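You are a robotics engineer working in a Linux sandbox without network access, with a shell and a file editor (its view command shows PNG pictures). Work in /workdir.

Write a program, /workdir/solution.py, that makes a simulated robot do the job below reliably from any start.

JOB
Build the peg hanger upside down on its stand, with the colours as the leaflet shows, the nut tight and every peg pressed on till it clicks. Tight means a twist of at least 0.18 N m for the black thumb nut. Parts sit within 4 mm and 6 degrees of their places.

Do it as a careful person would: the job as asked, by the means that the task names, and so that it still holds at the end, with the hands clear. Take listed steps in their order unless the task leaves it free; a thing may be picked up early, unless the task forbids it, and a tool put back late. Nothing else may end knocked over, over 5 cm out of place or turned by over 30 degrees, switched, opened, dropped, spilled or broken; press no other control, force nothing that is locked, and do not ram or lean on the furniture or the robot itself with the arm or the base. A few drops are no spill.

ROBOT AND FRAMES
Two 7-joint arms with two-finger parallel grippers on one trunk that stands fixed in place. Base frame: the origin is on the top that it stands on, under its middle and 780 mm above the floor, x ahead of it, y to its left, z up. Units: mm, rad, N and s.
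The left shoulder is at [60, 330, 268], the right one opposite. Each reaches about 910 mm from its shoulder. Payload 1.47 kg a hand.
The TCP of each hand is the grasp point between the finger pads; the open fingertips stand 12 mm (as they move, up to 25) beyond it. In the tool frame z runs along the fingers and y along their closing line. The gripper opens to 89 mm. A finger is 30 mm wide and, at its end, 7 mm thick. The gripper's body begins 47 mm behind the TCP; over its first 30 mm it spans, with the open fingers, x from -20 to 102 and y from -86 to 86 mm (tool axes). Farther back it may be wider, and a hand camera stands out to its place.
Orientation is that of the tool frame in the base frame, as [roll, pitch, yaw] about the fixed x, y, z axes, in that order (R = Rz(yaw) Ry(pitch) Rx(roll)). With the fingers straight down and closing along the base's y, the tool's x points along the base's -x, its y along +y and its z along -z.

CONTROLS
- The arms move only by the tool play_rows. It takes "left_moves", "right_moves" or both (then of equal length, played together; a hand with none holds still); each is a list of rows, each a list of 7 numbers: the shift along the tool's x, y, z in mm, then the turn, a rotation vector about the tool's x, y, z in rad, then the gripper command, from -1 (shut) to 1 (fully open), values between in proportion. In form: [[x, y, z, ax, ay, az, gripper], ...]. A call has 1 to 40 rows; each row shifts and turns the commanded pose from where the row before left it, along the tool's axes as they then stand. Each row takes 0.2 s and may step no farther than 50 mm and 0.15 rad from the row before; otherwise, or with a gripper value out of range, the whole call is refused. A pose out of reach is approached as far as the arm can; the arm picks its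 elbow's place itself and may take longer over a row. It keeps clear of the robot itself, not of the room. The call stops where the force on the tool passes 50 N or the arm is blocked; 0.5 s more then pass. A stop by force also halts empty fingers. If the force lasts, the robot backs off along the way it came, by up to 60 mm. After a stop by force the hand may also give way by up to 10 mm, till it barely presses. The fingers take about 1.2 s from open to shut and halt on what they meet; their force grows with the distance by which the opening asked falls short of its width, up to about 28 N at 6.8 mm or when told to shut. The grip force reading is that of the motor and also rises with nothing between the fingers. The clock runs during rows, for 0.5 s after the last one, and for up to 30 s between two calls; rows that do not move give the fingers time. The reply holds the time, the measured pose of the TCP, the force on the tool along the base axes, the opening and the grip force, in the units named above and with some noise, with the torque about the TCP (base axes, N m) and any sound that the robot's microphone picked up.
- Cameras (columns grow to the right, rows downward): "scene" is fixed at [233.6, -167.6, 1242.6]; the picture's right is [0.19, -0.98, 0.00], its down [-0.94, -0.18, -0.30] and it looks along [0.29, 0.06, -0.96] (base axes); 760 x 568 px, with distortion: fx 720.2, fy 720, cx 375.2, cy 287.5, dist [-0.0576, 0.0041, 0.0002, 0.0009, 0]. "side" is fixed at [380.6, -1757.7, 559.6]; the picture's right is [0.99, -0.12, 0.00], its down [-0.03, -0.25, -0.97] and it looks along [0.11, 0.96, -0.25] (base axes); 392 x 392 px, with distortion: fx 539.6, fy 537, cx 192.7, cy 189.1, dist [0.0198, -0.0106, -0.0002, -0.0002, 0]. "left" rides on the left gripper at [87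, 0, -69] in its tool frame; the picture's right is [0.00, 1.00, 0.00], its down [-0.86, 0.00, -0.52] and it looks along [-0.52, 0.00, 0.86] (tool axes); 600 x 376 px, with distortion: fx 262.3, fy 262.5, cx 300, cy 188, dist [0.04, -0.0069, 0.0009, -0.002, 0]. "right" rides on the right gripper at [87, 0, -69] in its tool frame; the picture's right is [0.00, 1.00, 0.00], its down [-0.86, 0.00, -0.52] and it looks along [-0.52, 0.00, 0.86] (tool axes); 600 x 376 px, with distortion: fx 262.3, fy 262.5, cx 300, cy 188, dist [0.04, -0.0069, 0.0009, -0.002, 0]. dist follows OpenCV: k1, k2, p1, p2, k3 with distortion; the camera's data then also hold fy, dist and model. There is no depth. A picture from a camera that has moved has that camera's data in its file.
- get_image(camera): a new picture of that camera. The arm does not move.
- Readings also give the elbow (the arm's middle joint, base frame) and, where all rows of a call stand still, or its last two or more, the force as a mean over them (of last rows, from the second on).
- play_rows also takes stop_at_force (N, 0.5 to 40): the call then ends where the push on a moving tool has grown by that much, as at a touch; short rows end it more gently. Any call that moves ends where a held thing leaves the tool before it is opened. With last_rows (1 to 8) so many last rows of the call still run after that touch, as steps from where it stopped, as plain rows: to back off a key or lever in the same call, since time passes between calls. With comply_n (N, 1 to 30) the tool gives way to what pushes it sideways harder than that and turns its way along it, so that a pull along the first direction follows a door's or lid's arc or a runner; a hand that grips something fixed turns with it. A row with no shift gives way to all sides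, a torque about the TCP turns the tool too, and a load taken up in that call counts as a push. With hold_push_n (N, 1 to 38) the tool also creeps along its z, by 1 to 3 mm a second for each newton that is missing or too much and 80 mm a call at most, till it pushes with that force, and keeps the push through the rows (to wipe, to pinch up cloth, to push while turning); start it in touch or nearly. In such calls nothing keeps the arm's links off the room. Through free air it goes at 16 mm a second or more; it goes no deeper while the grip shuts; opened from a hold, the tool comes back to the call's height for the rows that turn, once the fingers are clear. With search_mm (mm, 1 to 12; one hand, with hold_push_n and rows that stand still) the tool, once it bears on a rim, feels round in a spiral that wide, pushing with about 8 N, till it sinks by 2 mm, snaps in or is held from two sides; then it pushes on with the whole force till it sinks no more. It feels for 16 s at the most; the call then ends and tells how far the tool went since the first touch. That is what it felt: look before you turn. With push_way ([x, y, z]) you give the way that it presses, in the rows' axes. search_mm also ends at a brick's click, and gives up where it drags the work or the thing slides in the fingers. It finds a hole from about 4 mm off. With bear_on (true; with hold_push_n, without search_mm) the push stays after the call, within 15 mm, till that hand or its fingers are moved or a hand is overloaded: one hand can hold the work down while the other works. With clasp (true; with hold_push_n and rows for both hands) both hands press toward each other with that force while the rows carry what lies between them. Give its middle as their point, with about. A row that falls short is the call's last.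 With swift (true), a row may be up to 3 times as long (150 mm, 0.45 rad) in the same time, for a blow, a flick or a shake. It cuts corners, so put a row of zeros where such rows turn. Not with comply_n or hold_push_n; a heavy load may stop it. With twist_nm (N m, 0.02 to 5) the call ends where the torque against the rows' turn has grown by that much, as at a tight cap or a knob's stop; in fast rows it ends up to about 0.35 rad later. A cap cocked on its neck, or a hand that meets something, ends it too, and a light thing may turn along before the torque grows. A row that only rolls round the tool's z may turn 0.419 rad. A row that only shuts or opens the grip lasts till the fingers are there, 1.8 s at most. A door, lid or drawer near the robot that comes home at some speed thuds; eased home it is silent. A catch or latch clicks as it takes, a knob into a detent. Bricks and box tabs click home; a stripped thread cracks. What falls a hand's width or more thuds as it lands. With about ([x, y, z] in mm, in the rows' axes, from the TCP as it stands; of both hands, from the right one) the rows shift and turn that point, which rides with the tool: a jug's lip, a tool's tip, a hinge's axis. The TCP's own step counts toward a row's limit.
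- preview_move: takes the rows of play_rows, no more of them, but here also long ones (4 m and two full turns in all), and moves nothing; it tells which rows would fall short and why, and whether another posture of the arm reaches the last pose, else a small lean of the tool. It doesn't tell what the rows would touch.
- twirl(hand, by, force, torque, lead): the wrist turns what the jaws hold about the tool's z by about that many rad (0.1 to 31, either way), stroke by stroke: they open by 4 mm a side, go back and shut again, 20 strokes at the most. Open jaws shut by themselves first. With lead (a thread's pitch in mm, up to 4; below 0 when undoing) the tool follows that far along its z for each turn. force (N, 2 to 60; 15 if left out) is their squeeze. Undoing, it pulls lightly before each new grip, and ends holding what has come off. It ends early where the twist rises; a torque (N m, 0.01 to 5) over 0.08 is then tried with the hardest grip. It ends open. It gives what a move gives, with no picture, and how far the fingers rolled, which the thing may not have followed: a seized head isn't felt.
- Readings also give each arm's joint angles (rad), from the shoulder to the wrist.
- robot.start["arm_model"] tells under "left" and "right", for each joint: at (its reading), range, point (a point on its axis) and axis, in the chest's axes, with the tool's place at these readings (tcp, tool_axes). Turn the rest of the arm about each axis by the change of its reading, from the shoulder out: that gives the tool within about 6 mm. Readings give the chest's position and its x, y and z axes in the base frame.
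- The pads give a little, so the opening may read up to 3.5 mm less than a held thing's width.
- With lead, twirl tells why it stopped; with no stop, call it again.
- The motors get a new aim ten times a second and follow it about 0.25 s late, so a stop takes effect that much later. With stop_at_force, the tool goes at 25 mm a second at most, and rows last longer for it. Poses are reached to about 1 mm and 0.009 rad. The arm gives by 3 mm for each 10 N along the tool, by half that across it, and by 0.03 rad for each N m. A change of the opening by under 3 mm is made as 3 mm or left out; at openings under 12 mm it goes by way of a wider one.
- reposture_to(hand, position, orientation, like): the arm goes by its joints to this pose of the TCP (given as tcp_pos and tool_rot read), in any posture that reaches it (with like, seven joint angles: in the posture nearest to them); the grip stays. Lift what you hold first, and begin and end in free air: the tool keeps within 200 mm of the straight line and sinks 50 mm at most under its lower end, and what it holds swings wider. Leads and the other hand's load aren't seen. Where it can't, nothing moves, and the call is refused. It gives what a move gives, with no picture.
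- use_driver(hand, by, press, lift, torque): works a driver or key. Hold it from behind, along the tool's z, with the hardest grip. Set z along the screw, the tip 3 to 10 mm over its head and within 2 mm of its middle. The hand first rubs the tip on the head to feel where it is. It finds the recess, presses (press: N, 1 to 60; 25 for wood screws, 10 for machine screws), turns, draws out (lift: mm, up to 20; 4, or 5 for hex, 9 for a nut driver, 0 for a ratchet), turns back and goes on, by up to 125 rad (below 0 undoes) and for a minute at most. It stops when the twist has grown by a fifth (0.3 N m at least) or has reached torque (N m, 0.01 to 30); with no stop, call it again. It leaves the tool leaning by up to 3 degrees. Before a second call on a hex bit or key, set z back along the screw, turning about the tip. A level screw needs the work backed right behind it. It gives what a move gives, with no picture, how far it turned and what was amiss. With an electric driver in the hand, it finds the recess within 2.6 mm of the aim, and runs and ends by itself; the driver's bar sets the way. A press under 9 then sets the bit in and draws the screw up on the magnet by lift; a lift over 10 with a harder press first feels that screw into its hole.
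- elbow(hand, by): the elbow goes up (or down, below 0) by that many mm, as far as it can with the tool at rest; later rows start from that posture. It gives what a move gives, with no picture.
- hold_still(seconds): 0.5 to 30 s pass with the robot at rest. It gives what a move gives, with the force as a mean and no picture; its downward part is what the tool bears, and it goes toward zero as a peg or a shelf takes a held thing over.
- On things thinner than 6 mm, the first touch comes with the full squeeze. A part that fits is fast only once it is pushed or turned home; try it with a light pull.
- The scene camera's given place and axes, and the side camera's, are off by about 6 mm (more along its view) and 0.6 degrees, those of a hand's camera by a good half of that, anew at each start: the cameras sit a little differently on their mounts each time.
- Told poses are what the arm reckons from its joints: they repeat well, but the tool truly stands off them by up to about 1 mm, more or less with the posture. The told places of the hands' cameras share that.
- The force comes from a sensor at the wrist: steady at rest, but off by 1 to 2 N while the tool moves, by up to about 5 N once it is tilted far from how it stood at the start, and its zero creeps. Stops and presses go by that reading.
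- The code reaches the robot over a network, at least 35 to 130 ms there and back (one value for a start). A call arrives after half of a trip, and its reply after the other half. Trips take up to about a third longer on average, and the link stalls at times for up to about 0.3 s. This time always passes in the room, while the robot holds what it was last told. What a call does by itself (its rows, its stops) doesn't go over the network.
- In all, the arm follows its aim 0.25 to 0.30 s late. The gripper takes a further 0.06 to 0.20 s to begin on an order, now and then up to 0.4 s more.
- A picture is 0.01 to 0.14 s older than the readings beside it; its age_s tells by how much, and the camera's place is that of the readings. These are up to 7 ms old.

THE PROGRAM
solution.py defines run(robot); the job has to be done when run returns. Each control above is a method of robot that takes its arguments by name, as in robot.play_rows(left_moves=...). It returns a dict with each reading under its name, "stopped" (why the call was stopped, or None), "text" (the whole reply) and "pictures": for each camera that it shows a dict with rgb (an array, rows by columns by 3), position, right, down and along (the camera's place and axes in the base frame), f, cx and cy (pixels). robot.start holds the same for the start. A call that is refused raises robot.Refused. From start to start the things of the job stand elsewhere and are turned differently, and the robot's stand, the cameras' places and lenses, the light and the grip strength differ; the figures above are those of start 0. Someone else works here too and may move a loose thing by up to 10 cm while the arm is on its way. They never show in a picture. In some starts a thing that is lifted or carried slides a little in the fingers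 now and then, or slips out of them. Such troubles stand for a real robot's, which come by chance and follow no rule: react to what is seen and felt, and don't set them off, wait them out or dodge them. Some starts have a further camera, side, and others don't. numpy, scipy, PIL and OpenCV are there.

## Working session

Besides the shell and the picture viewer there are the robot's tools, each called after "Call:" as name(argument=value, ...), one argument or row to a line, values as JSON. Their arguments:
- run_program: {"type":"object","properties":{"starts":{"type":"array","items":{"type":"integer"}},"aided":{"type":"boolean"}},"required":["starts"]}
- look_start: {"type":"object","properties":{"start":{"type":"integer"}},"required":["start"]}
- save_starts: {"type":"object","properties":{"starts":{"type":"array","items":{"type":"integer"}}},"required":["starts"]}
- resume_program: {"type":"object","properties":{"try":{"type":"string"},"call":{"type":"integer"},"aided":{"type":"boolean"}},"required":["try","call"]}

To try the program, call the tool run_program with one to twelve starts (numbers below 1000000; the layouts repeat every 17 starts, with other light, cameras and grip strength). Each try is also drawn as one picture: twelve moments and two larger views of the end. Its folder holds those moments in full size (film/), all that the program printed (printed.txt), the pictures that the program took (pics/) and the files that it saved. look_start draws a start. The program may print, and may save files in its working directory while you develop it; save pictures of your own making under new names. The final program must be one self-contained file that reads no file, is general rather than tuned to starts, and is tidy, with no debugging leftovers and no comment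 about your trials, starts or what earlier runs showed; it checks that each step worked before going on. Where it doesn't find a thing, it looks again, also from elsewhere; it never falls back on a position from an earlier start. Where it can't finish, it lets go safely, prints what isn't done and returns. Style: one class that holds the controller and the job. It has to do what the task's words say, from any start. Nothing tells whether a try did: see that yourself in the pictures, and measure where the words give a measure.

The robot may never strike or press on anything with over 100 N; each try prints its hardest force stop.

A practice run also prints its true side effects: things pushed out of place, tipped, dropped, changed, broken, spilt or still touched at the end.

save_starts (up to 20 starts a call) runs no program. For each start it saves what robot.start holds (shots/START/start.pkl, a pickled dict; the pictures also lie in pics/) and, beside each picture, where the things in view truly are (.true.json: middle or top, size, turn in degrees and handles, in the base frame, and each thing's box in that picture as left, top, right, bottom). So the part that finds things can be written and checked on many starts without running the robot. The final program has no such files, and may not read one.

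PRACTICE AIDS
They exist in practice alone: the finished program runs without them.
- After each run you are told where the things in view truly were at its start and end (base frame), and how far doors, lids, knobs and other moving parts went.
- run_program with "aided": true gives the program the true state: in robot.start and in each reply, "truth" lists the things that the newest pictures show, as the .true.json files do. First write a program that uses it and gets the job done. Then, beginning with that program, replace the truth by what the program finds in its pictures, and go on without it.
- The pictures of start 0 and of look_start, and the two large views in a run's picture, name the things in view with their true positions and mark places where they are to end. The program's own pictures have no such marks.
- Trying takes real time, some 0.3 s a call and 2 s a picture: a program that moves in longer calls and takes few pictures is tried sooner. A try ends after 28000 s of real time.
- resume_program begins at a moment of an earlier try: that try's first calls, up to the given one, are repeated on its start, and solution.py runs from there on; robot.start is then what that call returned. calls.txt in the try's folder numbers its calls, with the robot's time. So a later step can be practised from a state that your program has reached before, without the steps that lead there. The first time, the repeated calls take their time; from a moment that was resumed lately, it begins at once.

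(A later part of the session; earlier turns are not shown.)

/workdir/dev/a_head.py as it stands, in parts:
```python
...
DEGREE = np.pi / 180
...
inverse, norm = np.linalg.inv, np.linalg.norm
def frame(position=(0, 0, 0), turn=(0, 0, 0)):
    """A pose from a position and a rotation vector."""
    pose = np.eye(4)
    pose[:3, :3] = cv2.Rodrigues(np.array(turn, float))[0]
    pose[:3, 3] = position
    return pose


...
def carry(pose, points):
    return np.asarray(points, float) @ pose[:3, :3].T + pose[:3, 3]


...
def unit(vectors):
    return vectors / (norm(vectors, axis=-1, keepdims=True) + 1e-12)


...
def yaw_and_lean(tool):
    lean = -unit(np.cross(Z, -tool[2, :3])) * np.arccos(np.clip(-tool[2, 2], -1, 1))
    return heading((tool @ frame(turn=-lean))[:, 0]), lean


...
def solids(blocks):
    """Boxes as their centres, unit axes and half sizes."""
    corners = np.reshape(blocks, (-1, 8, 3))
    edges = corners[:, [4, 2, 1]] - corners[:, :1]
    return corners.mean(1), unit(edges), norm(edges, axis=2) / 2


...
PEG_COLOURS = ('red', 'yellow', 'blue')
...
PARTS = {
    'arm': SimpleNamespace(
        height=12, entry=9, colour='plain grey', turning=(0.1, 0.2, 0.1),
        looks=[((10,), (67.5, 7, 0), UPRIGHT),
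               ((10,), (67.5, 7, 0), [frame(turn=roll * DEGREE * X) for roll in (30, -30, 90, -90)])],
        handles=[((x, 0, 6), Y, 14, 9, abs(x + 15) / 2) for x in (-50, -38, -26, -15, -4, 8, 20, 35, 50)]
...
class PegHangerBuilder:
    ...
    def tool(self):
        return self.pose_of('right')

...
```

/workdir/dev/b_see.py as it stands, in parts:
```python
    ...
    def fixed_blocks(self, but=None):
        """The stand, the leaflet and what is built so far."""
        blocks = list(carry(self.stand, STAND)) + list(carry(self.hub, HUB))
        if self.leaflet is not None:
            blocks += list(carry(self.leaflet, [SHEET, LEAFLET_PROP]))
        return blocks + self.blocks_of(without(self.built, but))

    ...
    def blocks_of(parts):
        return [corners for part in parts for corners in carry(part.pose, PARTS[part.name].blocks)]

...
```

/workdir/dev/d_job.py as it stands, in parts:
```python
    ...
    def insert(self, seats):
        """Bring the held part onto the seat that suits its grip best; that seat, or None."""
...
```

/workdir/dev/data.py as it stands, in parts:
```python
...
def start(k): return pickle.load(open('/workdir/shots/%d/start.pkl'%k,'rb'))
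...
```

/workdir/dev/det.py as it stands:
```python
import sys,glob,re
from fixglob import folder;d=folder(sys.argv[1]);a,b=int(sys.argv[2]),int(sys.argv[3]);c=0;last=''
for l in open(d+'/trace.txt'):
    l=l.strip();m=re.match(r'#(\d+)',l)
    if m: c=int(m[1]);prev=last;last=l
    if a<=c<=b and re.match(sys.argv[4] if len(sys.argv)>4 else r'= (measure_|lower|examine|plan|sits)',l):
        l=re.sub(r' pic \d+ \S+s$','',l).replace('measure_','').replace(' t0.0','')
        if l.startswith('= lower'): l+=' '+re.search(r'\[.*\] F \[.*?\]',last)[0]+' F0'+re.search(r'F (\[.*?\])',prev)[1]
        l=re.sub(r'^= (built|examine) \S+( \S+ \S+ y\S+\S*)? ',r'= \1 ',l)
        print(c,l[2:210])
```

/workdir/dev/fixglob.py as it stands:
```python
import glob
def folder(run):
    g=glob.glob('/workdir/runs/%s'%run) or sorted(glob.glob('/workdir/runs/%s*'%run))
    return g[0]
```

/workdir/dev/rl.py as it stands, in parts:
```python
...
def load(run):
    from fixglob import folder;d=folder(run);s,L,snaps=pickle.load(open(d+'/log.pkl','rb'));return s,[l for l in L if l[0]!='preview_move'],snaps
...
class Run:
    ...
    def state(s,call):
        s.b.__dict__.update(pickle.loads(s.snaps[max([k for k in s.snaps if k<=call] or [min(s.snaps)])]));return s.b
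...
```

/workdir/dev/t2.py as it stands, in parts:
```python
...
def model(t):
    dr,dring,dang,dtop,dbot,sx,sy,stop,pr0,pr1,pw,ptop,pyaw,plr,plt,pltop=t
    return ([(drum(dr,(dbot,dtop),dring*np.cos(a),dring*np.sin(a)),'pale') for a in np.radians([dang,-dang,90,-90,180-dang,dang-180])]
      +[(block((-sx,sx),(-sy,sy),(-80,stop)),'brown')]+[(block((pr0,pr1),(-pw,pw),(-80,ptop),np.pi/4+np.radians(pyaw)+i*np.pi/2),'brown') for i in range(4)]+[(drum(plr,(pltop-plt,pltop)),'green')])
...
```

```bash
cd /workdir/dev; python sm.py 023 | cut -c1-1500
```

```text
== 023_start0 The peg hanger is built. / calls 623 pics 113 time 1368.5 cpu 55
PUT_ASIDE@38 L-0 | arm@49: L-0 | arm@74: L4 f5 | arm@100: L-1 | arm@125: nohub L-0 | disc@150: L3 f4 | nut@175: PICKFAIL TRAVELFAIL TRAVELFAIL TRAVELFAIL L5 f6 | straight@212: [ 1.8 1.6 -0.4 0.2] [ 0.6 1.6 -0.2 0.2] [ 0.6 0.1 -0.2 0.2] T true-2 -2 -2 -2 h[1.0] | tighten@238: twistTrue | red@268: L1 snap22 | yellow@296: L0 snap19 | yellow@325: L6 f6 snap26 | yellow@355: L0 snap30 | yellow@386: L1 snap23 | blue@416: L1 snap23 | blue@446: L1 snap18 NOTSIT:blue | blue@475: L0 snap30 NOTSIT:blue | blue@506: L1 snap22 NOTSIT:blue | straight@537: [ 0.1 -0.4 0.9 1.4] NOTSIT:blue [-0.9 -1.4 -0.2 0.2] NOTSIT:blue [-0.1 0.1 0.7 1.1] NOTSIT:blue [-1. -0.7 -0.2 0. ] NOTSIT:blue [ 0.4 -0. 0.6 0.9] NOTSIT:blue [-0.6 -1.1 -0.4 -0.3] NOTSIT:blue [ 0.2 -0.3 0.4 0.6] T true0 -1 0 0 h[0.0]
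== 023_start10 The peg hanger is built. / calls 547 pics 103 time 1190.5 cpu 43
| arm@28: L3 f4 | arm@54: L-1 | arm@79: nohub L-1 | arm@104: SLID(0.62/0.79 d[1.0, 0.1, 0.8]) L-1 | disc@129: L-1 | nut@153: L5 f6 | straight@178: [ 0.6 -0.2 -1. 0.3] [ 0.8 -0.1 0.1 -0.2] T true-1 -2 -2 -2 h[0.0] | tighten@191: twistTrue | red@221: L1 snap28 | yellow@250: L1 snap22 | yellow@280: L1 snap28 | yellow@311: L1 snap11 | yellow@338: off(1.00/1.00 d[2.6, -0.2, -1.1]) L2 snap22 | blue@368: L3 snap26 NOTSIT:yellow NOTSIT:blue | blue@399: L2 snap24 NOTSIT:arm NOTSIT:yellow NOTSIT:blue | blue@429: L1 snap19 NOTSIT:arm NOTSIT:yellow NOTSIT:blue | blue@458: L7 f6 snap25 NOTSIT:arm NOTSIT:yellow NOTSIT:blue | straight@489: [-2.5 -2.1 -1. -2.1] NOTSIT:arm NOTSIT:yellow NOTSIT:blue [ 0. -1.2 0. -1.2] NOTSIT:arm NOTSIT:yellow NOTSIT:blue NOTSIT:blue [ 0.2 0.1 0.2 -1. ] NOTSIT:arm NOTSIT:yellow NOTSIT:blue NOTSIT:blue [ 1.1 0.7 0.8 -0.2] NOTSIT:arm NOTSIT:yellow NOTSIT:blue NOTSIT:blue [ 0.1 0.1 0.2 -0.9] T true0 0 0 -1 h[0.0]
== 023_start2 The peg hanger is built. / calls 506 pics 97 time 1103.3 cpu 37
| arm@29: L-0 | arm@54: L-1 | arm@79: L-1 | arm@104: L4 f5 | disc@130: L-1 | nut@154: L5 f6 | straight@179: [-0.4 0.6 1. 0.7] [-0.2 0.7 -0.1 0.3] T true-3 -1 -2 -2 h[0.0] | tighten@192: twistTrue | red@222: L7 f5 snap22 | yellow@251: L1 snap18 | yellow@280: L3 f1 snap20 | yellow@309: L2 snap17 NOTSIT:arm | yellow@337: L2 snap16 | blue@366: L1 snap22 | blue@396: L2 snap31 NOTSIT:blue | blue@427: L7 f6 snap25 NOTSIT:blue | blue@457: off(0.54/0.92 d[-2.6, 1.8, 0.1]) L7 f5 snap30 NOTSIT:blue | straight@490: [-0.2 0.5 0. 2. ] NOTSIT:blue [-0.5 0.4 -0.3 -0.5] T true-1 0 0 -1 h[0.0]
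== 023_start3 The yellow part slipped out of the fingers. / The yellow part slipped out of the fingers. / Not done, because the yellow part could not be picked up. Not mounted: 2 x yellow, 4 x blue. The nut is tight. / calls 502 pics 120 time 1130.8 cpu 100
g(c90,p-0) PUT_ASIDE@39 SLID(0.72/0.97 d[1.0, 0.2, 1.0]) L-0 | arm@50: SLID(0.42/0.60 d[0.3, 1.2, -0.5]) L2 | arm@75: L4 f5 | arm@101: L2 | arm@126: nohub L-0 | disc@151: L-1 | nut@175: L5 f7 | straight@200: [-0.5 0.3 0.2 -0.8] T true-3 -2 -2 -3 h[0.0] | tighten@200: twistTrue | red@230: L3 snap17 | yellow@257: L1 snap22 | yellow@287: STOP[#297  the held thing left the tool; the commanded ] PICKFAIL HUNT@297 thud-0 STOP[#312  the held thing left the tool; the commanded ] TRAVELFAIL HUNT@312 L2 snap24 | yellow@346: PICKFAIL PICKFAIL nobuilt L5 f43 NOCLICK NOTSIT:arm NOTSIT:arm NOTSIT:arm NOTSIT:arm NOTSIT:disc NOTSIT:nut NOTSIT:red NOTSIT:yellow NOTSIT:yellow NOTSIT:yellow PICKFAIL HUNT@399 NOGRASP PICKFAIL NOGRASP PICKFAIL HUNT@411 PICKFAIL NOGRASP NOGRASP PICKFAIL HUNT@416 PICKFAIL PICKFAIL NOGRASP nobuilt L-6 NOCLICK NOTSIT:arm NOTSIT:arm NOTSIT:arm NOTSIT:arm NOTSIT:disc NOTSIT:nut NOTSIT:red NOTSIT:yellow NOTSIT:yellow NOTSIT:yellow PICKFAIL HUNT@453 NOGRASP PICKFAIL NOGRASP NOGRASP PICKFAIL HUNT@473 NOGRASP PICKFAIL HUNT@482 PICKFAIL HUNT@487 PICKFAIL HUNT@492 PICKFAIL PICKFAIL
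== 023_start4 The peg hanger is built. / calls 570 pics 106 time 1231.9 cpu 43
PUT_ASIDE@39 L-0 | arm@50: L-0 | arm@75: L-0 | arm@101: L-1 | arm@126: L-1 | disc@151: L21 f21 | nut@176: L-1 | straight@200: [1.4 0.9 1.4 1.8] [ 1.5 0.9 1.3 -0.1] [-0. 0.9 1.3 -0.1] [ 0. 0.9 -0.4 -0.1] [-0.4 0.3 -0.5 -0.3] T true-3 -2 -3 -3 h[1.0] | tighten@252: twistTrue | red@282: L1 snap23 | yellow@311: L1 snap23 | yellow@341: L1 snap29 | yellow@372: L1 snap21 | yellow@401: L5 f4 snap27 | blue@432: L1 snap23 | blue@463: L1 snap23 NOTSIT:blue | blue@493: L1 snap22 | blue@523: L5 f4 snap25 NOTSIT:blue | straight@554: [-2.2 -1.3 -1.7 -2.1] NOTSIT:blue [ 0.6 -0.2 -0.5 -0.9] T true0 0 -1 -1 h[0.0]
== 023_start5 The peg hanger is built. / calls 516 pics 99 time 1111.6 cpu 38
| arm@28: PICKFAIL L0 | arm@63: L5 f6 | arm@89: nohub L-0 | arm@114: L-0 | disc@139: L-1 | nut@163: L-1 | straight@187: [ 0.2 -1.4 0.3 0.2] [ 0.2 -0.1 0.3 0.3] T true-2 -2 -2 -2 h[-1.0] | tighten@200: twistTrue | red@230: L0 snap22 | yellow@258: L0 snap12 | yellow@286: L0 snap22 | yellow@316: L0 snap28 | yellow@346: L6 f5 snap25 | blue@378: L1 snap21 | blue@408: L0 snap22 | blue@438: L0 snap29 | blue@469: L1 snap22 | straight@500: [-1.2 -1.5 -1.8 -2.3] NOTSIT:blue [ 0.4 0.1 -0.4 0.1] T true0 0 0 0 h[0.0]
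== 023_start6 The peg hanger is built. / calls 679 pics 122 time 1416.0 cpu 53
PUT_ASIDE@39 L0 | arm@51: L-0 | arm@76: L4 f5 | arm@102: L-0 | arm@127: PICKFAIL g(c39,p-20) L4 f5 | disc@160: L19 f20 | nut@185: L5 f6 | straight@210: [1.9 2. 0.5 1.2] [ 1.8 -0.3 0.6 1.3] [ 0.2 -0.3 0.6 1.3] [ 0.1 -0.6 0.1 2.4] [-0. -0.6 0.2 0.9] T true-2 -3 -2 -1 h[0.0] | tighten@262: twistTrue | red@292: off(0.46/0.54 d[-3.7, -3.7, 0.1]) L8 f6 snap29 | yellow@322: L1 snap22 | yellow@352: L1 snap22 | yellow@382: L1 snap21 | yellow@411: L7 f6 snap22 | blue@442: L0 snap27 | blue@473: L1 snap18 NOTSIT:yellow NOTSIT:blue | blue@502: L1 snap30 NOTSIT:blue | blue@533: L1 snap26 NOTSIT:yellow NOTSIT:blue NOTSIT:blue | straight@565: [ 0. -0.3 2.8 2.1] NOTSIT:arm NOTSIT:yellow NOTSIT:blue NOTSIT:blue [-0.4 -0.7 0. 1.6] NOTSIT:arm NOTSIT:yellow NOTSIT:blue NOTSIT:blue [-1.3 -1.6 -0.8 0.5] NOTSIT:arm NOTSIT:yellow NOTSIT:blue NOTSIT:blue [-0.6 0.2 -0.1 1.4] NOTSIT:blue [-1.6 -0.9 -1.2 -0.1] NOTSIT:arm NOTSIT:yellow NOTSIT:blue NOTSIT:blue [-0.3 0.3 -0. 1.2] NOTSIT:arm NOTSIT:yellow NOTSIT:blue NOTSIT:blue [-1.2 -0.8 -1. -0.1] NOTSIT:arm NOTSIT:yellow NOTSIT:blue NOTSIT:blue [0.1 0.2 0.1 1.2] NOTSIT:arm NOTSIT:yellow NOTSIT:blue [-0.6 -0.3 -0.5 0.5] F true-1 -1 -1 0 h[-1.0]
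== 023_start9 The peg hanger is built. / calls 562 pics 107 time 1157.3 cpu 44
| arm@29: L-1 | arm@54: L-1 | arm@79: L-1 | arm@104: PICKFAIL L-1 | disc@136: L21 f22 | nut@161: L-2 | straight@185: [1.1 1.9 2. 1.4] [1.2 1.9 0.1 1.3] [ 1.3 -0.2 0.2 1.4] [ 1.1 -0.3 0.3 0.5] [ 0.6 -0.3 0.2 0.4] T true-2 -3 -2 -2 h[0.0] | tighten@237: twistTrue | red@267: L1 snap16 | yellow@295: L1 snap13 | yellow@323: L0 snap25 | yellow@353: L1 snap27 | yellow@383: L1 snap16 | blue@412: L0 snap26 | blue@443: L1 snap24 | blue@473: L0 snap17 | blue@502: L0 snap18 | straight@532: [-0.3 -1.5 -0.1 0.6] [0.1 0.1 0.3 1. ] [-0. -0.1 0.1 0.2] T true0 0 0 0 h[0.0]
```

View /workdir/runs/023_start3/film.png

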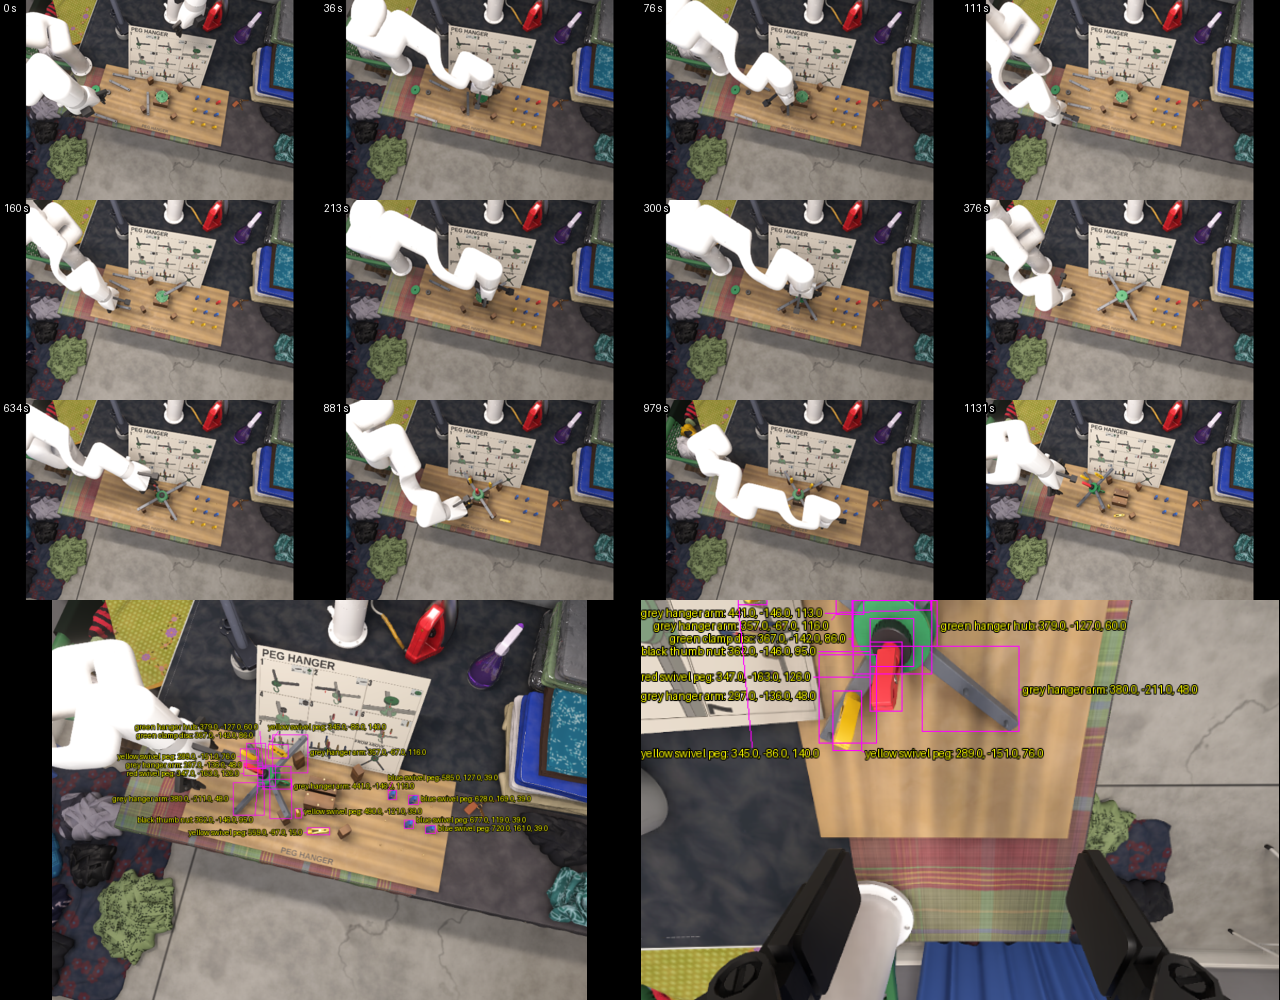

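```bash
cd /workdir/dev; python det.py 023_start3 295 392 '(#.*(stopped|heard)|= (plan|exam|find yellow|lower|feel|measure_b|measure_g|travel.*False)|> (pick|insert)|< insert|skews|preview)' | sed 's/TRUE/T/g' | cut -c1-230; python - <<'E'
import re
for l in open('/workdir/runs/023_start3/trace.txt'):
    m=re.match(r'\s*#(\d+) \w+ t(\d+) (\[.*?\]) F (\[.*?\]) w (\S+) j7 (\S+)',l)
    if m and 343<=int(m[1])<=392: print(m[1],m[3],m[4],m[5],m[6],end=' || ')
E
```

```text
297 97 play_ t727 [674.2, 18.1, 125.9] F [-0.4, 1.0, 0.0] w 0.0 j7 -0.65 stopped in row 4 (right hand): the held thing left the tool; the commanded pose is now the measured one
298 find yellow -> None yellowP(773.1 116.1 8.3 y40.3)s1.06 T [774.0, 117.0, 39.0] y45.0 t0 d[0.9 0.9 0.7] yellowP(730.3 74.1 8.3 y38.4)s1.02 T [732.0, 74.0, 39.0] y45.0 t0 d[ 1.7 -0.1  0.7]
300 find yellow -> None yellowP(773.5 116.0 8.3 y45.0)s1.06 T [774.0, 117.0, 39.0] y45.0 t0 d[0.5 1.  0.7] yellowP(731.0 74.1 8.2 y42.3)s1.00 T [732.0, 74.0, 39.0] y45.0 t0 d[ 1.  -0.1  0.8] yellowP(684.3 2
300 pick yellowP(731.0 74.1 8.2 y42.3)s1.00 [24] call 301
300 plan yellowP(731.0 74.1 8.2 y42.3)s1.00 -> grasp(c17 o26 T(-7.9 -0.0 57.7 y0.0 p34 r0)) 
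303 examine -> yellowP(731.4 74.1 8.3 y44.5)s1.06 T [732.0, 74.0, 39.0] y45.0 t0 d[ 0.6 -0.1  0.7]
311 insert [24] call 311
312 12 play_ t752 [678.9, 39.9, 290.1] F [-0.2, 1.2, -0.3] w 0.0 j7 -0.63 heard: thud | stopped in row 6 (right hand): the held thing left the tool; the commanded pose is now the measured one
312 travel T(374.3 -35.4 226.0 y-0.7 p34 r0) -> False 
312 insert -> None 
313 find yellow -> None yellowP(773.3 115.8 8.3 y40.2)s1.06 T [774.0, 117.0, 39.0] y45.0 t0 d[0.7 1.2 0.7] yellowP(706.5 53.0 8.3 y46.7)s0.98 T [707.0, 53.0, 39.0] y45.0 t0 d[ 0.5 -0.   0.7]
315 find yellow -> None yellowP(773.7 115.8 8.2 y45.1)s1.06 T [774.0, 117.0, 39.0] y45.0 t0 d[0.3 1.2 0.8] yellowP(707.2 53.1 8.2 y43.2)s1.02 T [707.0, 53.0, 39.0] y45.0 t0 d[-0.2 -0.1  0.8] yellowP(672.9 1
315 pick yellowP(707.2 53.1 8.2 y43.2)s1.02 [24] call 316
315 plan yellowP(707.2 53.1 8.2 y43.2)s1.02 -> grasp(c14 o26 T(-6.6 -0.0 58.4 y0.0 p28 r-0)) 
318 examine -> yellowP(707.0 52.6 8.3 y45.1)s1.06 T [707.0, 53.0, 39.0] y45.0 t0 d[0.  0.4 0.7]
326 insert [24] call 326
328 grip . -> None 0.62 n8 1.00 n13 slid [-0.9  0.   0.2] now P(387.2 -36.9 171.4 y-0.5 t0.1)T [387.0, -37.0, 201.0] y-1.0 t0 d[-0.1 -0.1 -0.4]
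328 built -> True fit(P(410.2 -35.9 88.6 y179.4) 1.00 n67)T [410.0, -36.0, 99.0] y180.0 t0 d[-0.2 -0.1  0.4]
334 34 play_ t790 [408.2, -35.2, 161.2] F [-0.3, 1.0, 0.6] w 12.1 j7 1.53 stopped in row 8 (right hand): touch
334 lower P(415.2 -36.0 100.6 y-0.6) -> 2.26  [408.2, -35.2, 161.2] F [-0.3, 1.0, 0.6] F0[-0.5, 1.0, -0.1]
334 insert -> seatP(415.2 -36.0 100.6 y-0.6) 
338 38 play_ t795 [408.4, -34.9, 159.8] F [-1.2, -1.0, 23.7] w 12.1 j7 1.55 heard: snap
345 ews [-2.7 -1.5 -1.6 -1.7] hub [0.  0.5] T [(0, -3), (1, -2), (2, -2), (3, -2)] [-2.0]
345 pick yellowP(773.7 115.8 8.2 y45.1)s1.06 [16] call 346
345 plan yellowP(773.7 115.8 8.2 y45.1)s1.06 -> grasp(c22 o26 T(-10.1 -0.0 55.8 y0.0 p46 r0)) 
348 examine -> yellowP(773.9 116.3 8.3 y44.5)s1.06 T [774.0, 117.0, 39.0] y45.0 t0 d[0.1 0.7 0.7]
353 find yellow -> None yellowP(770.6 115.3 8.3 y44.8)s1.06 T [771.0, 116.0, 39.0] y45.0 t0 d[0.4 0.7 0.7] yellowP(672.9 18.8 14.3 y-44.7 t90.0)s0.68 T [660.0, 8.0, 16.0] y-135.0 t91 d[ 8.2 10.5  1.7]
353 pick yellowP(770.6 115.3 8.3 y44.8)s1.06 [16] call 354
353 plan yellowP(770.6 115.3 8.3 y44.8)s1.06 -> grasp(c22 o26 T(-10.1 0.0 55.8 y0.0 p46 r-0)) 
356 examine -> yellowP(770.5 115.2 8.3 y44.7)s1.06 T [771.0, 116.0, 39.0] y45.0 t0 d[0.5 0.8 0.7]
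361 find yellow -> None yellowP(770.8 115.2 8.3 y44.6)s1.06 T [771.0, 116.0, 39.0] y45.0 t0 d[0.2 0.8 0.7] yellowP(672.9 18.8 14.3 y-44.7 t90.0)s0.68 T [660.0, 8.0, 16.0] y-135.0 t91 d[ 8.2 10.5  1.7]
361 pick yellowP(770.8 115.2 8.3 y44.6)s1.06 [16] call 362
361 plan yellowP(770.8 115.2 8.3 y44.6)s1.06 -> grasp(c22 o26 T(-10.1 0.0 55.8 y0.0 p46 r-0)) 
364 examine -> yellowP(770.6 115.6 8.3 y44.6)s1.06 T [771.0, 116.0, 39.0] y45.0 t0 d[0.4 0.4 0.7]
372 insert [16] call 372
374 grip . -> None 1.00 n14 1.00 n14 slid [ 0.6 -0.  -0.6] now P(485.5 -154.4 160.8 y87.9 t0.1)T [486.0, -154.0, 191.0] y88.0 t0 d[0.5 0.3 0.2]
374 built -> False fit(P(486.6 -117.3 88.8 y-91.8) 0.07 n5)T [473.0, -129.0, 107.0] y-92.0 t3 d[-14.5 -11.7   8.2]
380 80 play_ t863 [486.7, -122.8, 161.4] F [-0.4, 1.0, 0.5] w 12.1 j7 -2.16 hardest press of base, trunk or arm so far: 31 N | stopped in row 8 (right hand): touch
380 lower P(487.7 -112.3 100.8 y88.0) -> 5.14  [486.7, -122.8, 161.4] F [-0.4, 1.0, 0.5] F0[-0.3, 1.1, -0.6]
381 81 play_ t881 [492.2, -128.4, 118.7] F [-0.3, 0.7, 0.7] w 12.1 j7 -2.30 the right tool went since the first touch: [5.2, -4.6, -13.6] | hardest press of base, trunk or arm so far: 31 N | stopped in row 3 (rig
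381 feel_in -> 42.70 
381 insert -> seatP(487.7 -112.3 100.8 y88.0) 
343 [507.6, -54.0, 218.7] [-0.2, 1.0, -0.3] 88.9 1.11 || 345 [514.7, -27.2, 218.7] [-0.2, 1.2, 0.0] 88.9 -0.38 || 347 [733.4, 76.2, 149.6] [-0.3, 0.5, -0.2] 25.7 -1.18 || 348 [733.2, 76.4, 109.4] [-0.4, 1.0, -0.1] 25.7 -1.30 || 350 [739.1, 81.7, 102.5] [-0.4, 0.9, -0.3] 25.7 -1.26 || 351 [758.3, 99.4, 79.5] [-0.3, 1.2, -0.2] 25.7 -1.15 || 352 [769.0, 115.5, 80.4] [-0.1, 1.0, -0.1] 25.7 -1.09 || 353 [729.9, 71.8, 90.5] [-0.3, 0.8, 0.0] 25.7 -1.28 || 355 [731.2, 74.8, 150.2] [-0.2, 1.1, -0.1] 25.7 -1.19 || 356 [730.7, 74.6, 109.0] [-0.5, 1.0, -0.1] 25.7 -1.29 || 358 [735.5, 81.0, 102.2] [-0.3, 0.8, -0.3] 25.7 -1.27 || 359 [754.7, 99.8, 80.9] [-0.3, 1.0, 0.1] 25.7 -1.20 || 360 [764.6, 114.3, 78.2] [-0.2, 1.0, -0.5] 25.7 -1.10 || 361 [728.5, 68.8, 91.9] [0.1, 0.8, -0.1] 25.7 -1.31 || 363 [730.2, 75.8, 149.5] [0.3, 0.8, 0.2] 25.7 -1.19 || 364 [730.1, 74.8, 108.4] [-0.2, 1.1, -0.3] 25.7 -1.28 || 366 [735.3, 80.9, 102.8] [-0.4, 1.2, 0.1] 25.7 -1.26 || 367 [754.4, 99.7, 76.0] [-0.2, 1.2, -0.1] 25.7 -1.19 || 368 [763.3, 108.2, 63.6] [-0.1, 0.8, 0.0] 25.7 -1.11 || 369 [763.3, 108.3, 63.8] [-0.2, 0.9, 0.1] 12.1 -1.11 || 371 [763.0, 108.5, 76.6] [-0.4, 1.3, -0.1] 12.1 -1.09 || 372 [735.9, 82.0, 112.8] [-0.2, 0.8, -0.4] 12.1 -1.23 || 373 [484.5, -164.4, 220.2] [-0.2, 1.1, -0.6] 12.1 -1.99 || 374 [485.1, -164.6, 216.3] [-0.1, 0.9, -0.5] 12.1 -2.00 || 376 [488.2, -122.2, 178.8] [-0.1, 1.0, -0.5] 12.1 -2.10 || 377 [487.1, -123.2, 171.8] [0.0, 1.0, -0.6] 12.1 -2.12 || 378 [487.5, -122.5, 168.9] [-0.2, 0.9, -0.6] 12.1 -2.15 || 379 [486.8, -122.2, 165.4] [-0.3, 1.1, -0.6] 12.1 -2.15 || 380 [486.7, -122.8, 161.4] [-0.4, 1.0, 0.5] 12.1 -2.16 || 381 [492.2, -128.4, 118.7] [-0.3, 0.7, 0.7] 12.1 -2.30 || 382 [493.3, -128.4, 118.4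] [-1.9, 0.5, 8.6] 12.1 -2.30 || 383 [493.8, -128.6, 118.1] [-2.0, 0.6, 14.4] 12.1 -2.31 || 384 [494.1, -128.9, 118.0] [-3.4, -0.6, 20.7] 12.1 -2.31 || 385 [494.1, -129.0, 117.9] [-0.6, 0.5, 25.2] 12.1 -2.32 || 386 [494.3, -129.1, 117.7] [-3.7, -0.2, 33.7] 12.1 -2.32 || 387 [494.5, -129.1, 117.8] [-3.5, 0.3, 39.6] 12.1 -2.33 || 388 [494.6, -129.2, 117.7] [-2.5, 0.2, 46.6] 12.1 -2.33 || 389 [492.4, -129.0, 118.7] [-0.2, 0.0, 0.6] 12.1 -2.30 || 390 [494.1, -128.3, 119.5] [2.1, 0.5, 0.4] 23.8 -2.30 || 391 [491.8, -128.4, 138.4] [-0.2, 1.2, -0.3] 24.2 -2.24 || 392 [491.0, -168.0, 176.6] [-0.2, 1.2, -0.8] 24.2 -2.15 || 
```

```bash
cd /workdir/dev; grep -l "hardest press" ../runs/*/trace.txt; grep -m1 "hardest press" ../runs/023_start3/trace.txt | cut -c1-200; cat kin.py | head -30; cat > elb.py <<'E'
from rl import *
def chain(model,q,chest):
    P=np.array(model['point'],float);A=np.array(model['axis'],float);M=np.eye(4);o=[]
    for p,a,at,x in zip(P,A,model['at'],q):
        o.append(carry(M,p)+chest);M=M@frame(p)@frame(turn=a*(x-at))@frame(-p)
    return np.array(o),M
if __name__=='__main__':
  for run in sys.argv[1:]:
    s,L,sn=load(run);m=s['arm_model']['right'];o=[]
    for c,(n,k,d) in enumerate(L,1):
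        if n=='get_image': continue
        J,M=chain(m,d['right_joint angles'],np.array(s['chest position']))
        sh,el,wr=J[1],np.array(d['right_elbow']),J[5]
        ax=unit(wr-sh);up=unit(Z-ax*ax[2]);e=el-sh;e-=ax*(e@ax)
        o.append((c,np.degrees(np.arctan2(e@np.cross(ax,up),e@up)),el[2],wr[2]))
    o=np.array(o);print(run,'swivel/elbow z:',' '.join('%d:%.0f/%.0f'%(x[0],x[1],x[2]) for x in o[::28]),'| min z',o[o[:,2].argmin()])
E
python elb.py 023_start{3,0,2,4,5,6,9,10}; python - <<'E'
import sys; sys.path.insert(0,'/workdir/dev')
from elb import *
s,L,sn=load('023_start3');m=s['arm_model']['right'];print(np.array(m['point']),np.array(m['axis']),m['range'],m['at'])
for c in (347,348,351,352,368):
    d=L[c-1][2];J,M=chain(m,d['right_joint angles'],np.array(s['chest position']));print(c,d['right_joint angles'],d['right_elbow'],J[3:].round().tolist())
E
```

```text
../runs/023_start3/trace.txt
     #352 play_ t821 [769.0, 115.5, 80.4] F [-0.1, 1.0, -0.1] w 25.7 j7 -1.09 the right forearm leant on something, up to 31 N | hardest press of base, trunk or arm so far: 31 N
import numpy as np, pickle
from scipy.spatial.transform import Rotation as Rot
class Arm:
    def __init__(s,m,chest):
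        s.q0=np.array(m['at']);s.rng=np.array(m['range']);s.pt=np.array(m['point'])+chest
        s.ax=np.array(m['axis']);s.ax/=np.linalg.norm(s.ax,axis=1)[:,None]
        s.tcp=np.array(m['tcp'])+chest;s.R=np.array(m['tool_axes']).T
    def fk(s,q):
        R=np.eye(3);t=np.zeros(3);pts=[];axs=[]
        for i in range(7):
            pts.append(R@s.pt[i]+t);axs.append(R@s.ax[i])
            Ri=Rot.from_rotvec(s.ax[i]*(q[i]-s.q0[i])).as_matrix()
            t=t+R@(s.pt[i]-Ri@s.pt[i]);R=R@Ri
        return R@s.tcp+t,R@s.R,np.array(pts),np.array(axs)
    def ik(s,p,R,q,n=100):
        q=np.array(q,float)
        for _ in range(n):
            p1,R1,pts,axs=s.fk(q)
            e=np.r_[(p-p1)/300,Rot.from_matrix(R@R1.T).as_rotvec()]
            if np.linalg.norm(e)<1e-4: break
            J=np.r_[np.cross(axs,p1-pts).T/300,axs.T]
            dq=J.T@np.linalg.solve(J@J.T+1e-3*np.eye(6),e)
            q=np.clip(q+dq*min(1,0.3/np.abs(dq).max()),s.rng[:,0],s.rng[:,1])
        return q,np.linalg.norm(e[:3])*300,np.linalg.norm(e[3:])
023_start3 swivel/elbow z: 1:47/511 44:1/563 77:5/563 112:1/555 146:8/509 182:1/564 216:-33/512 250:10/560 283:-9/540 322:-25/399 356:-25/398 389:-14/540 431:42/363 472:-3/526 | min z [483.    97.17 197.   380.25]
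023_start0 swivel/elbow z: 2:23/489 44:-3/539 78:-2/563 113:5/548 146:16/530 183:-2/559 215:-70/383 249:-31/510 283:9/561 316:-11/528 349:5/563 382:6/563 417:-38/438 451:-34/388 485:-32/427 518:-47/468 550:-33/506 583:-32/469 615:-33/524 | min z [392.   -28.37 317.   221.52]
023_start2 swivel/elbow z: 1:55/474 44:13/512 78:18/528 114:27/516 148:-9/533 183:-7/543 216:-49/457 250:-9/536 285:-19/429 319:-23/432 353:-33/498 386:-23/497 419:-49/471 452:-67/403 485:-44/455 | min z [343.   -25.59 320.9  222.38]
023_start4 swivel/elbow z: 1:75/449 44:-24/389 77:-12/464 112:-1/560 146:-15/505 182:-6/541 216:-10/515 248:-0/561 283:12/440 317:-40/379 351:-33/432 385:0/561 418:-37/485 451:-24/494 484:-51/465 517:-68/394 550:-44/475 | min z [407.   -26.82 317.   222.44]
023_start5 swivel/elbow z: 2:2/487 44:8/548 79:-21/516 113:-20/525 149:18/552 183:-25/528 217:-28/521 251:9/560 285:-13/533 320:-20/431 353:-28/315 387:-38/393 420:-58/447 454:-69/396 487:-47/439 | min z [352.   -28.32 314.8  222.72]
023_start6 swivel/elbow z: 1:43/522 44:-4/564 77:-10/556 112:-36/511 148:29/431 181:-27/520 216:-5/551 250:-20/505 283:-31/503 316:11/557 349:-16/537 384:-18/440 418:-26/318 452:-38/417 485:-58/448 519:-69/394 552:-43/449 584:-44/429 616:-40/442 650:-25/488 | min z [418.   -26.12 318.   224.76]
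023_start9 swivel/elbow z: 1:50/511 44:8/515 78:10/535 115:63/368 150:49/468 184:-12/534 217:-18/495 251:2/537 285:-2/562 318:-20/521 352:-23/522 387:-23/385 421:-38/393 454:-60/444 488:-69/395 521:-44/446 553:-46/427 | min z [167.    91.22 258.9  256.27]
023_start10 swivel/elbow z: 2:-19/482 44:-22/448 78:-9/536 114:19/529 148:-10/535 183:-6/545 216:-50/456 251:-21/436 285:-19/428 318:-24/380 353:-39/482 386:-24/494 419:-50/466 452:-69/392 485:-46/471 519:-47/439 | min z [344.   -25.46 320.   220.67]
[[  60.  -330.     0. ]
 [  60.  -330.     0. ]
 [   7.2 -514.   221.9]
 [  53.2 -501.1  243.5]
 [ 367.6 -367.7  325.3]
 [ 367.6 -367.7  325.3]
 [ 433.7 -330.2  228.3]] [[ 0.    0.    1.  ]
 [-0.96  0.28  0.  ]
 [-0.18 -0.63  0.76]
 [-0.45  0.74  0.51]
 [ 0.87  0.49  0.04]
 [-0.49  0.87  0.  ]
 [-0.   -0.   -1.  ]] [[-3.05433, 3.05433], [-2.02458, 2.05949], [-3.05433, 3.05433], [-0.05236, 3.15905], [-3.05433, 3.05433], [-1.65806, 3.10669], [-3.05433, 3.05433]] [1.29119, -0.71192, -0.88715, 2.019, -0.5318, 1.61478, -2.62515]
347 [-2.29, -0.871, 2.7, 1.34, 1.299, 0.414, -1.183] [244.9, -153.0, 420.1] [[245.0, -153.0, 420.0], [545.0, -15.0, 301.0], [545.0, -15.0, 301.0], [658.0, -0.0, 254.0]]
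348 [-2.244, -0.967, 2.625, 1.314, 1.491, 0.433, -1.3] [247.0, -137.2, 397.1] [[247.0, -137.0, 397.0], [546.0, -9.0, 266.0], [546.0, -9.0, 266.0], [657.0, -0.0, 213.0]]
351 [-2.279, -1.159, 2.597, 1.079, 1.445, 0.443, -1.152] [267.1, -130.0, 344.1] [[267.0, -130.0, 344.0], [568.0, 10.0, 228.0], [568.0, 10.0, 228.0], [681.0, 24.0, 183.0]]
352 [-2.299, -1.237, 2.578, 0.951, 1.422, 0.45, -1.086] [275.0, -130.9, 321.9] [[275.0, -131.0, 322.0], [576.0, 19.0, 221.0], [576.0, 19.0, 221.0], [691.0, 38.0, 182.0]]
368 [-2.285, -1.236, 2.573, 0.991, 1.447, 0.449, -1.107] [271.9, -128.1, 321.9] [[272.0, -128.0, 322.0], [572.0, 17.0, 211.0], [572.0, 17.0, 211.0], [686.0, 34.0, 168.0]]
```

```bash
cd /workdir/dev; cat > clr.py <<'E'
from elb import *
def dist(P,blocks):
    c,a,h=solids(blocks);l=np.einsum('bij,pbj->pbi',a,P[:,None]-c)
    d=norm(np.maximum(abs(l)-h,0),axis=2);return d
def scan(run,lim=75):
    R=Run(run);m=R.start['arm_model']['right'];o=[]
    for c,(n,k,d) in enumerate(R.L,1):
        if n=='get_image' or c<30: continue
        b=R.state(c);J,M=chain(m,d['right_joint angles'],np.array(R.start['chest position']))
        names=['stand']*5+['hub']*5+['leaf']*2+[p.name for p in b.built for _ in PARTS[p.name].blocks]
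        t=np.linspace(0,1,15)[:,None];P=np.vstack([J[3]+t*(J[4]-J[3]),J[4]+t[::3]*(J[6]-J[4]),J[1]+t[::2]*(J[3]-J[1])])
        D=dist(P,b.fixed_blocks());i,j=np.unravel_index(D.argmin(),D.shape)
        b.reading=d
        if D.min()<lim: o.append((D.min(),c,i,names[j],b.tool[:3,3].round().tolist(),round(yaw_and_lean(b.tool)[1][1]/DEGREE),J[4].round().tolist(),round(d['right_joint angles'][6],1)))
    keep=[]
    for x in sorted(o):
        if all(abs(x[1]-y[1])>12 for y in keep): keep.append(x)
    return keep
if __name__=='__main__':
  for run in sys.argv[2:]:
    print(run)
    for x in scan(run,float(sys.argv[1]))[:4]: print('   %.0f'%x[0],*x[1:])
E
python clr.py 80 023_start{3,0,2,4,5,6,9,10} 021_start1 021_start14; python - <<'E'
import sys; sys.path.insert(0,'/workdir/dev')
from clr import *
for x in scan('023_start3',70):
    if 340<x[1]<375: print(x)
R=Run('023_start3');b=R.state(346);m=R.start['arm_model']['right']
for c in (348,350,351,352):
    d=R.L[c-1][2];J,M=chain(m,d['right_joint angles'],np.array(R.start['chest position']));t=np.linspace(0,1,15)[:,None];P=J[3]+t*(J[4]-J[3])
    print(c,[(p.name,dist(P,b.blocks_of([p])).min().round(),dist(P,b.blocks_of([p])).min(1).argmin()) for p in b.built if p.name in PEG_COLOURS])
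E
```

```text
023_start3
   56 368 11 red [763.0, 108.0, 64.0] 46 [572.0, 17.0, 211.0] -1.1
   64 352 11 red [769.0, 116.0, 80.0] 47 [576.0, 19.0, 221.0] -1.1
023_start0
   64 392 11 red [765.0, 111.0, 65.0] 40 [585.0, 13.0, 222.0] -0.8
   72 513 13 yellow [716.0, 159.0, 66.0] 40 [536.0, 60.0, 222.0] -0.9
   74 481 18 blue [626.0, 169.0, 67.0] 28 [474.0, 80.0, 256.0] -0.7
023_start2
   66 344 11 red [766.0, 107.0, 65.0] 40 [587.0, 8.0, 222.0] -0.9
   71 465 13 yellow [719.0, 159.0, 65.0] 40 [538.0, 61.0, 220.0] -0.8
   74 434 17 blue [627.0, 167.0, 66.0] 28 [476.0, 77.0, 255.0] -0.6
023_start4
   65 407 11 red [766.0, 109.0, 65.0] 40 [588.0, 9.0, 222.0] -0.9
   70 529 13 yellow [717.0, 159.0, 65.0] 40 [536.0, 61.0, 221.0] -0.8
   74 499 18 blue [628.0, 169.0, 68.0] 28 [479.0, 79.0, 258.0] -0.7
023_start5
   65 353 11 red [768.0, 109.0, 65.0] 40 [589.0, 9.0, 222.0] -0.9
   69 476 13 yellow [718.0, 159.0, 65.0] 40 [536.0, 61.0, 220.0] -0.8
   73 414 18 blue [628.0, 168.0, 67.0] 28 [477.0, 78.0, 256.0] -0.7
   80 322 13 red [726.0, 68.0, 66.0] 34 [557.0, -11.0, 243.0] -0.9
023_start6
   66 417 11 red [767.0, 110.0, 66.0] 40 [589.0, 8.0, 224.0] -0.9
   72 539 13 yellow [718.0, 159.0, 65.0] 40 [539.0, 59.0, 222.0] -0.9
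   74 479 18 blue [628.0, 170.0, 67.0] 28 [476.0, 80.0, 256.0] -0.6
023_start9
   63 389 11 red [766.0, 110.0, 65.0] 40 [583.0, 15.0, 220.0] -0.8
   70 508 13 yellow [717.0, 161.0, 65.0] 40 [535.0, 63.0, 220.0] -0.8
   72 479 18 blue [628.0, 170.0, 67.0] 28 [474.0, 83.0, 254.0] -0.6
023_start10
   63 345 11 red [766.0, 109.0, 65.0] 41 [584.0, 11.0, 220.0] -0.9
   71 464 13 yellow [717.0, 159.0, 65.0] 40 [537.0, 60.0, 221.0] -0.9
   72 406 18 blue [628.0, 169.0, 67.0] 28 [477.0, 79.0, 256.0] -0.6
021_start1
   63 342 10 red [768.0, 109.0, 67.0] 40 [588.0, 12.0, 224.0] -0.9
   69 473 13 yellow [718.0, 157.0, 66.0] 40 [537.0, 57.0, 221.0] -0.8
   75 406 18 blue [628.0, 168.0, 69.0] 28 [477.0, 82.0, 260.0] -0.6
   76 48 2 leaf [490.0, 28.0, 120.0] 29 [419.0, 127.0, 349.0] 1.9
021_start14
   69 482 13 yellow [722.0, 163.0, 66.0] 40 [542.0, 59.0, 219.0] -0.7
   72 415 18 yellow [638.0, 51.0, 39.0] 10 [560.0, -34.0, 270.0] 0.4
(np.float64(55.732164480581844), 368, np.int64(11), 'red', [763.0, 108.0, 64.0], 46, [572.0, 17.0, 211.0], -1.1)
(np.float64(64.21349949807163), 352, np.int64(11), 'red', [769.0, 116.0, 80.0], 47, [576.0, 19.0, 221.0], -1.1)
348 [('red', np.float64(97.0), np.int64(13)), ('yellow', np.float64(121.0), np.int64(14)), ('yellow', np.float64(146.0), np.int64(11))]
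350 [('red', np.float64(90.0), np.int64(13)), ('yellow', np.float64(111.0), np.int64(14)), ('yellow', np.float64(137.0), np.int64(11))]
351 [('red', np.float64(71.0), np.int64(11)), ('yellow', np.float64(93.0), np.int64(13)), ('yellow', np.float64(115.0), np.int64(9))]
352 [('red', np.float64(64.0), np.int64(11)), ('yellow', np.float64(88.0), np.int64(12)), ('yellow', np.float64(107.0), np.int64(8))]
```

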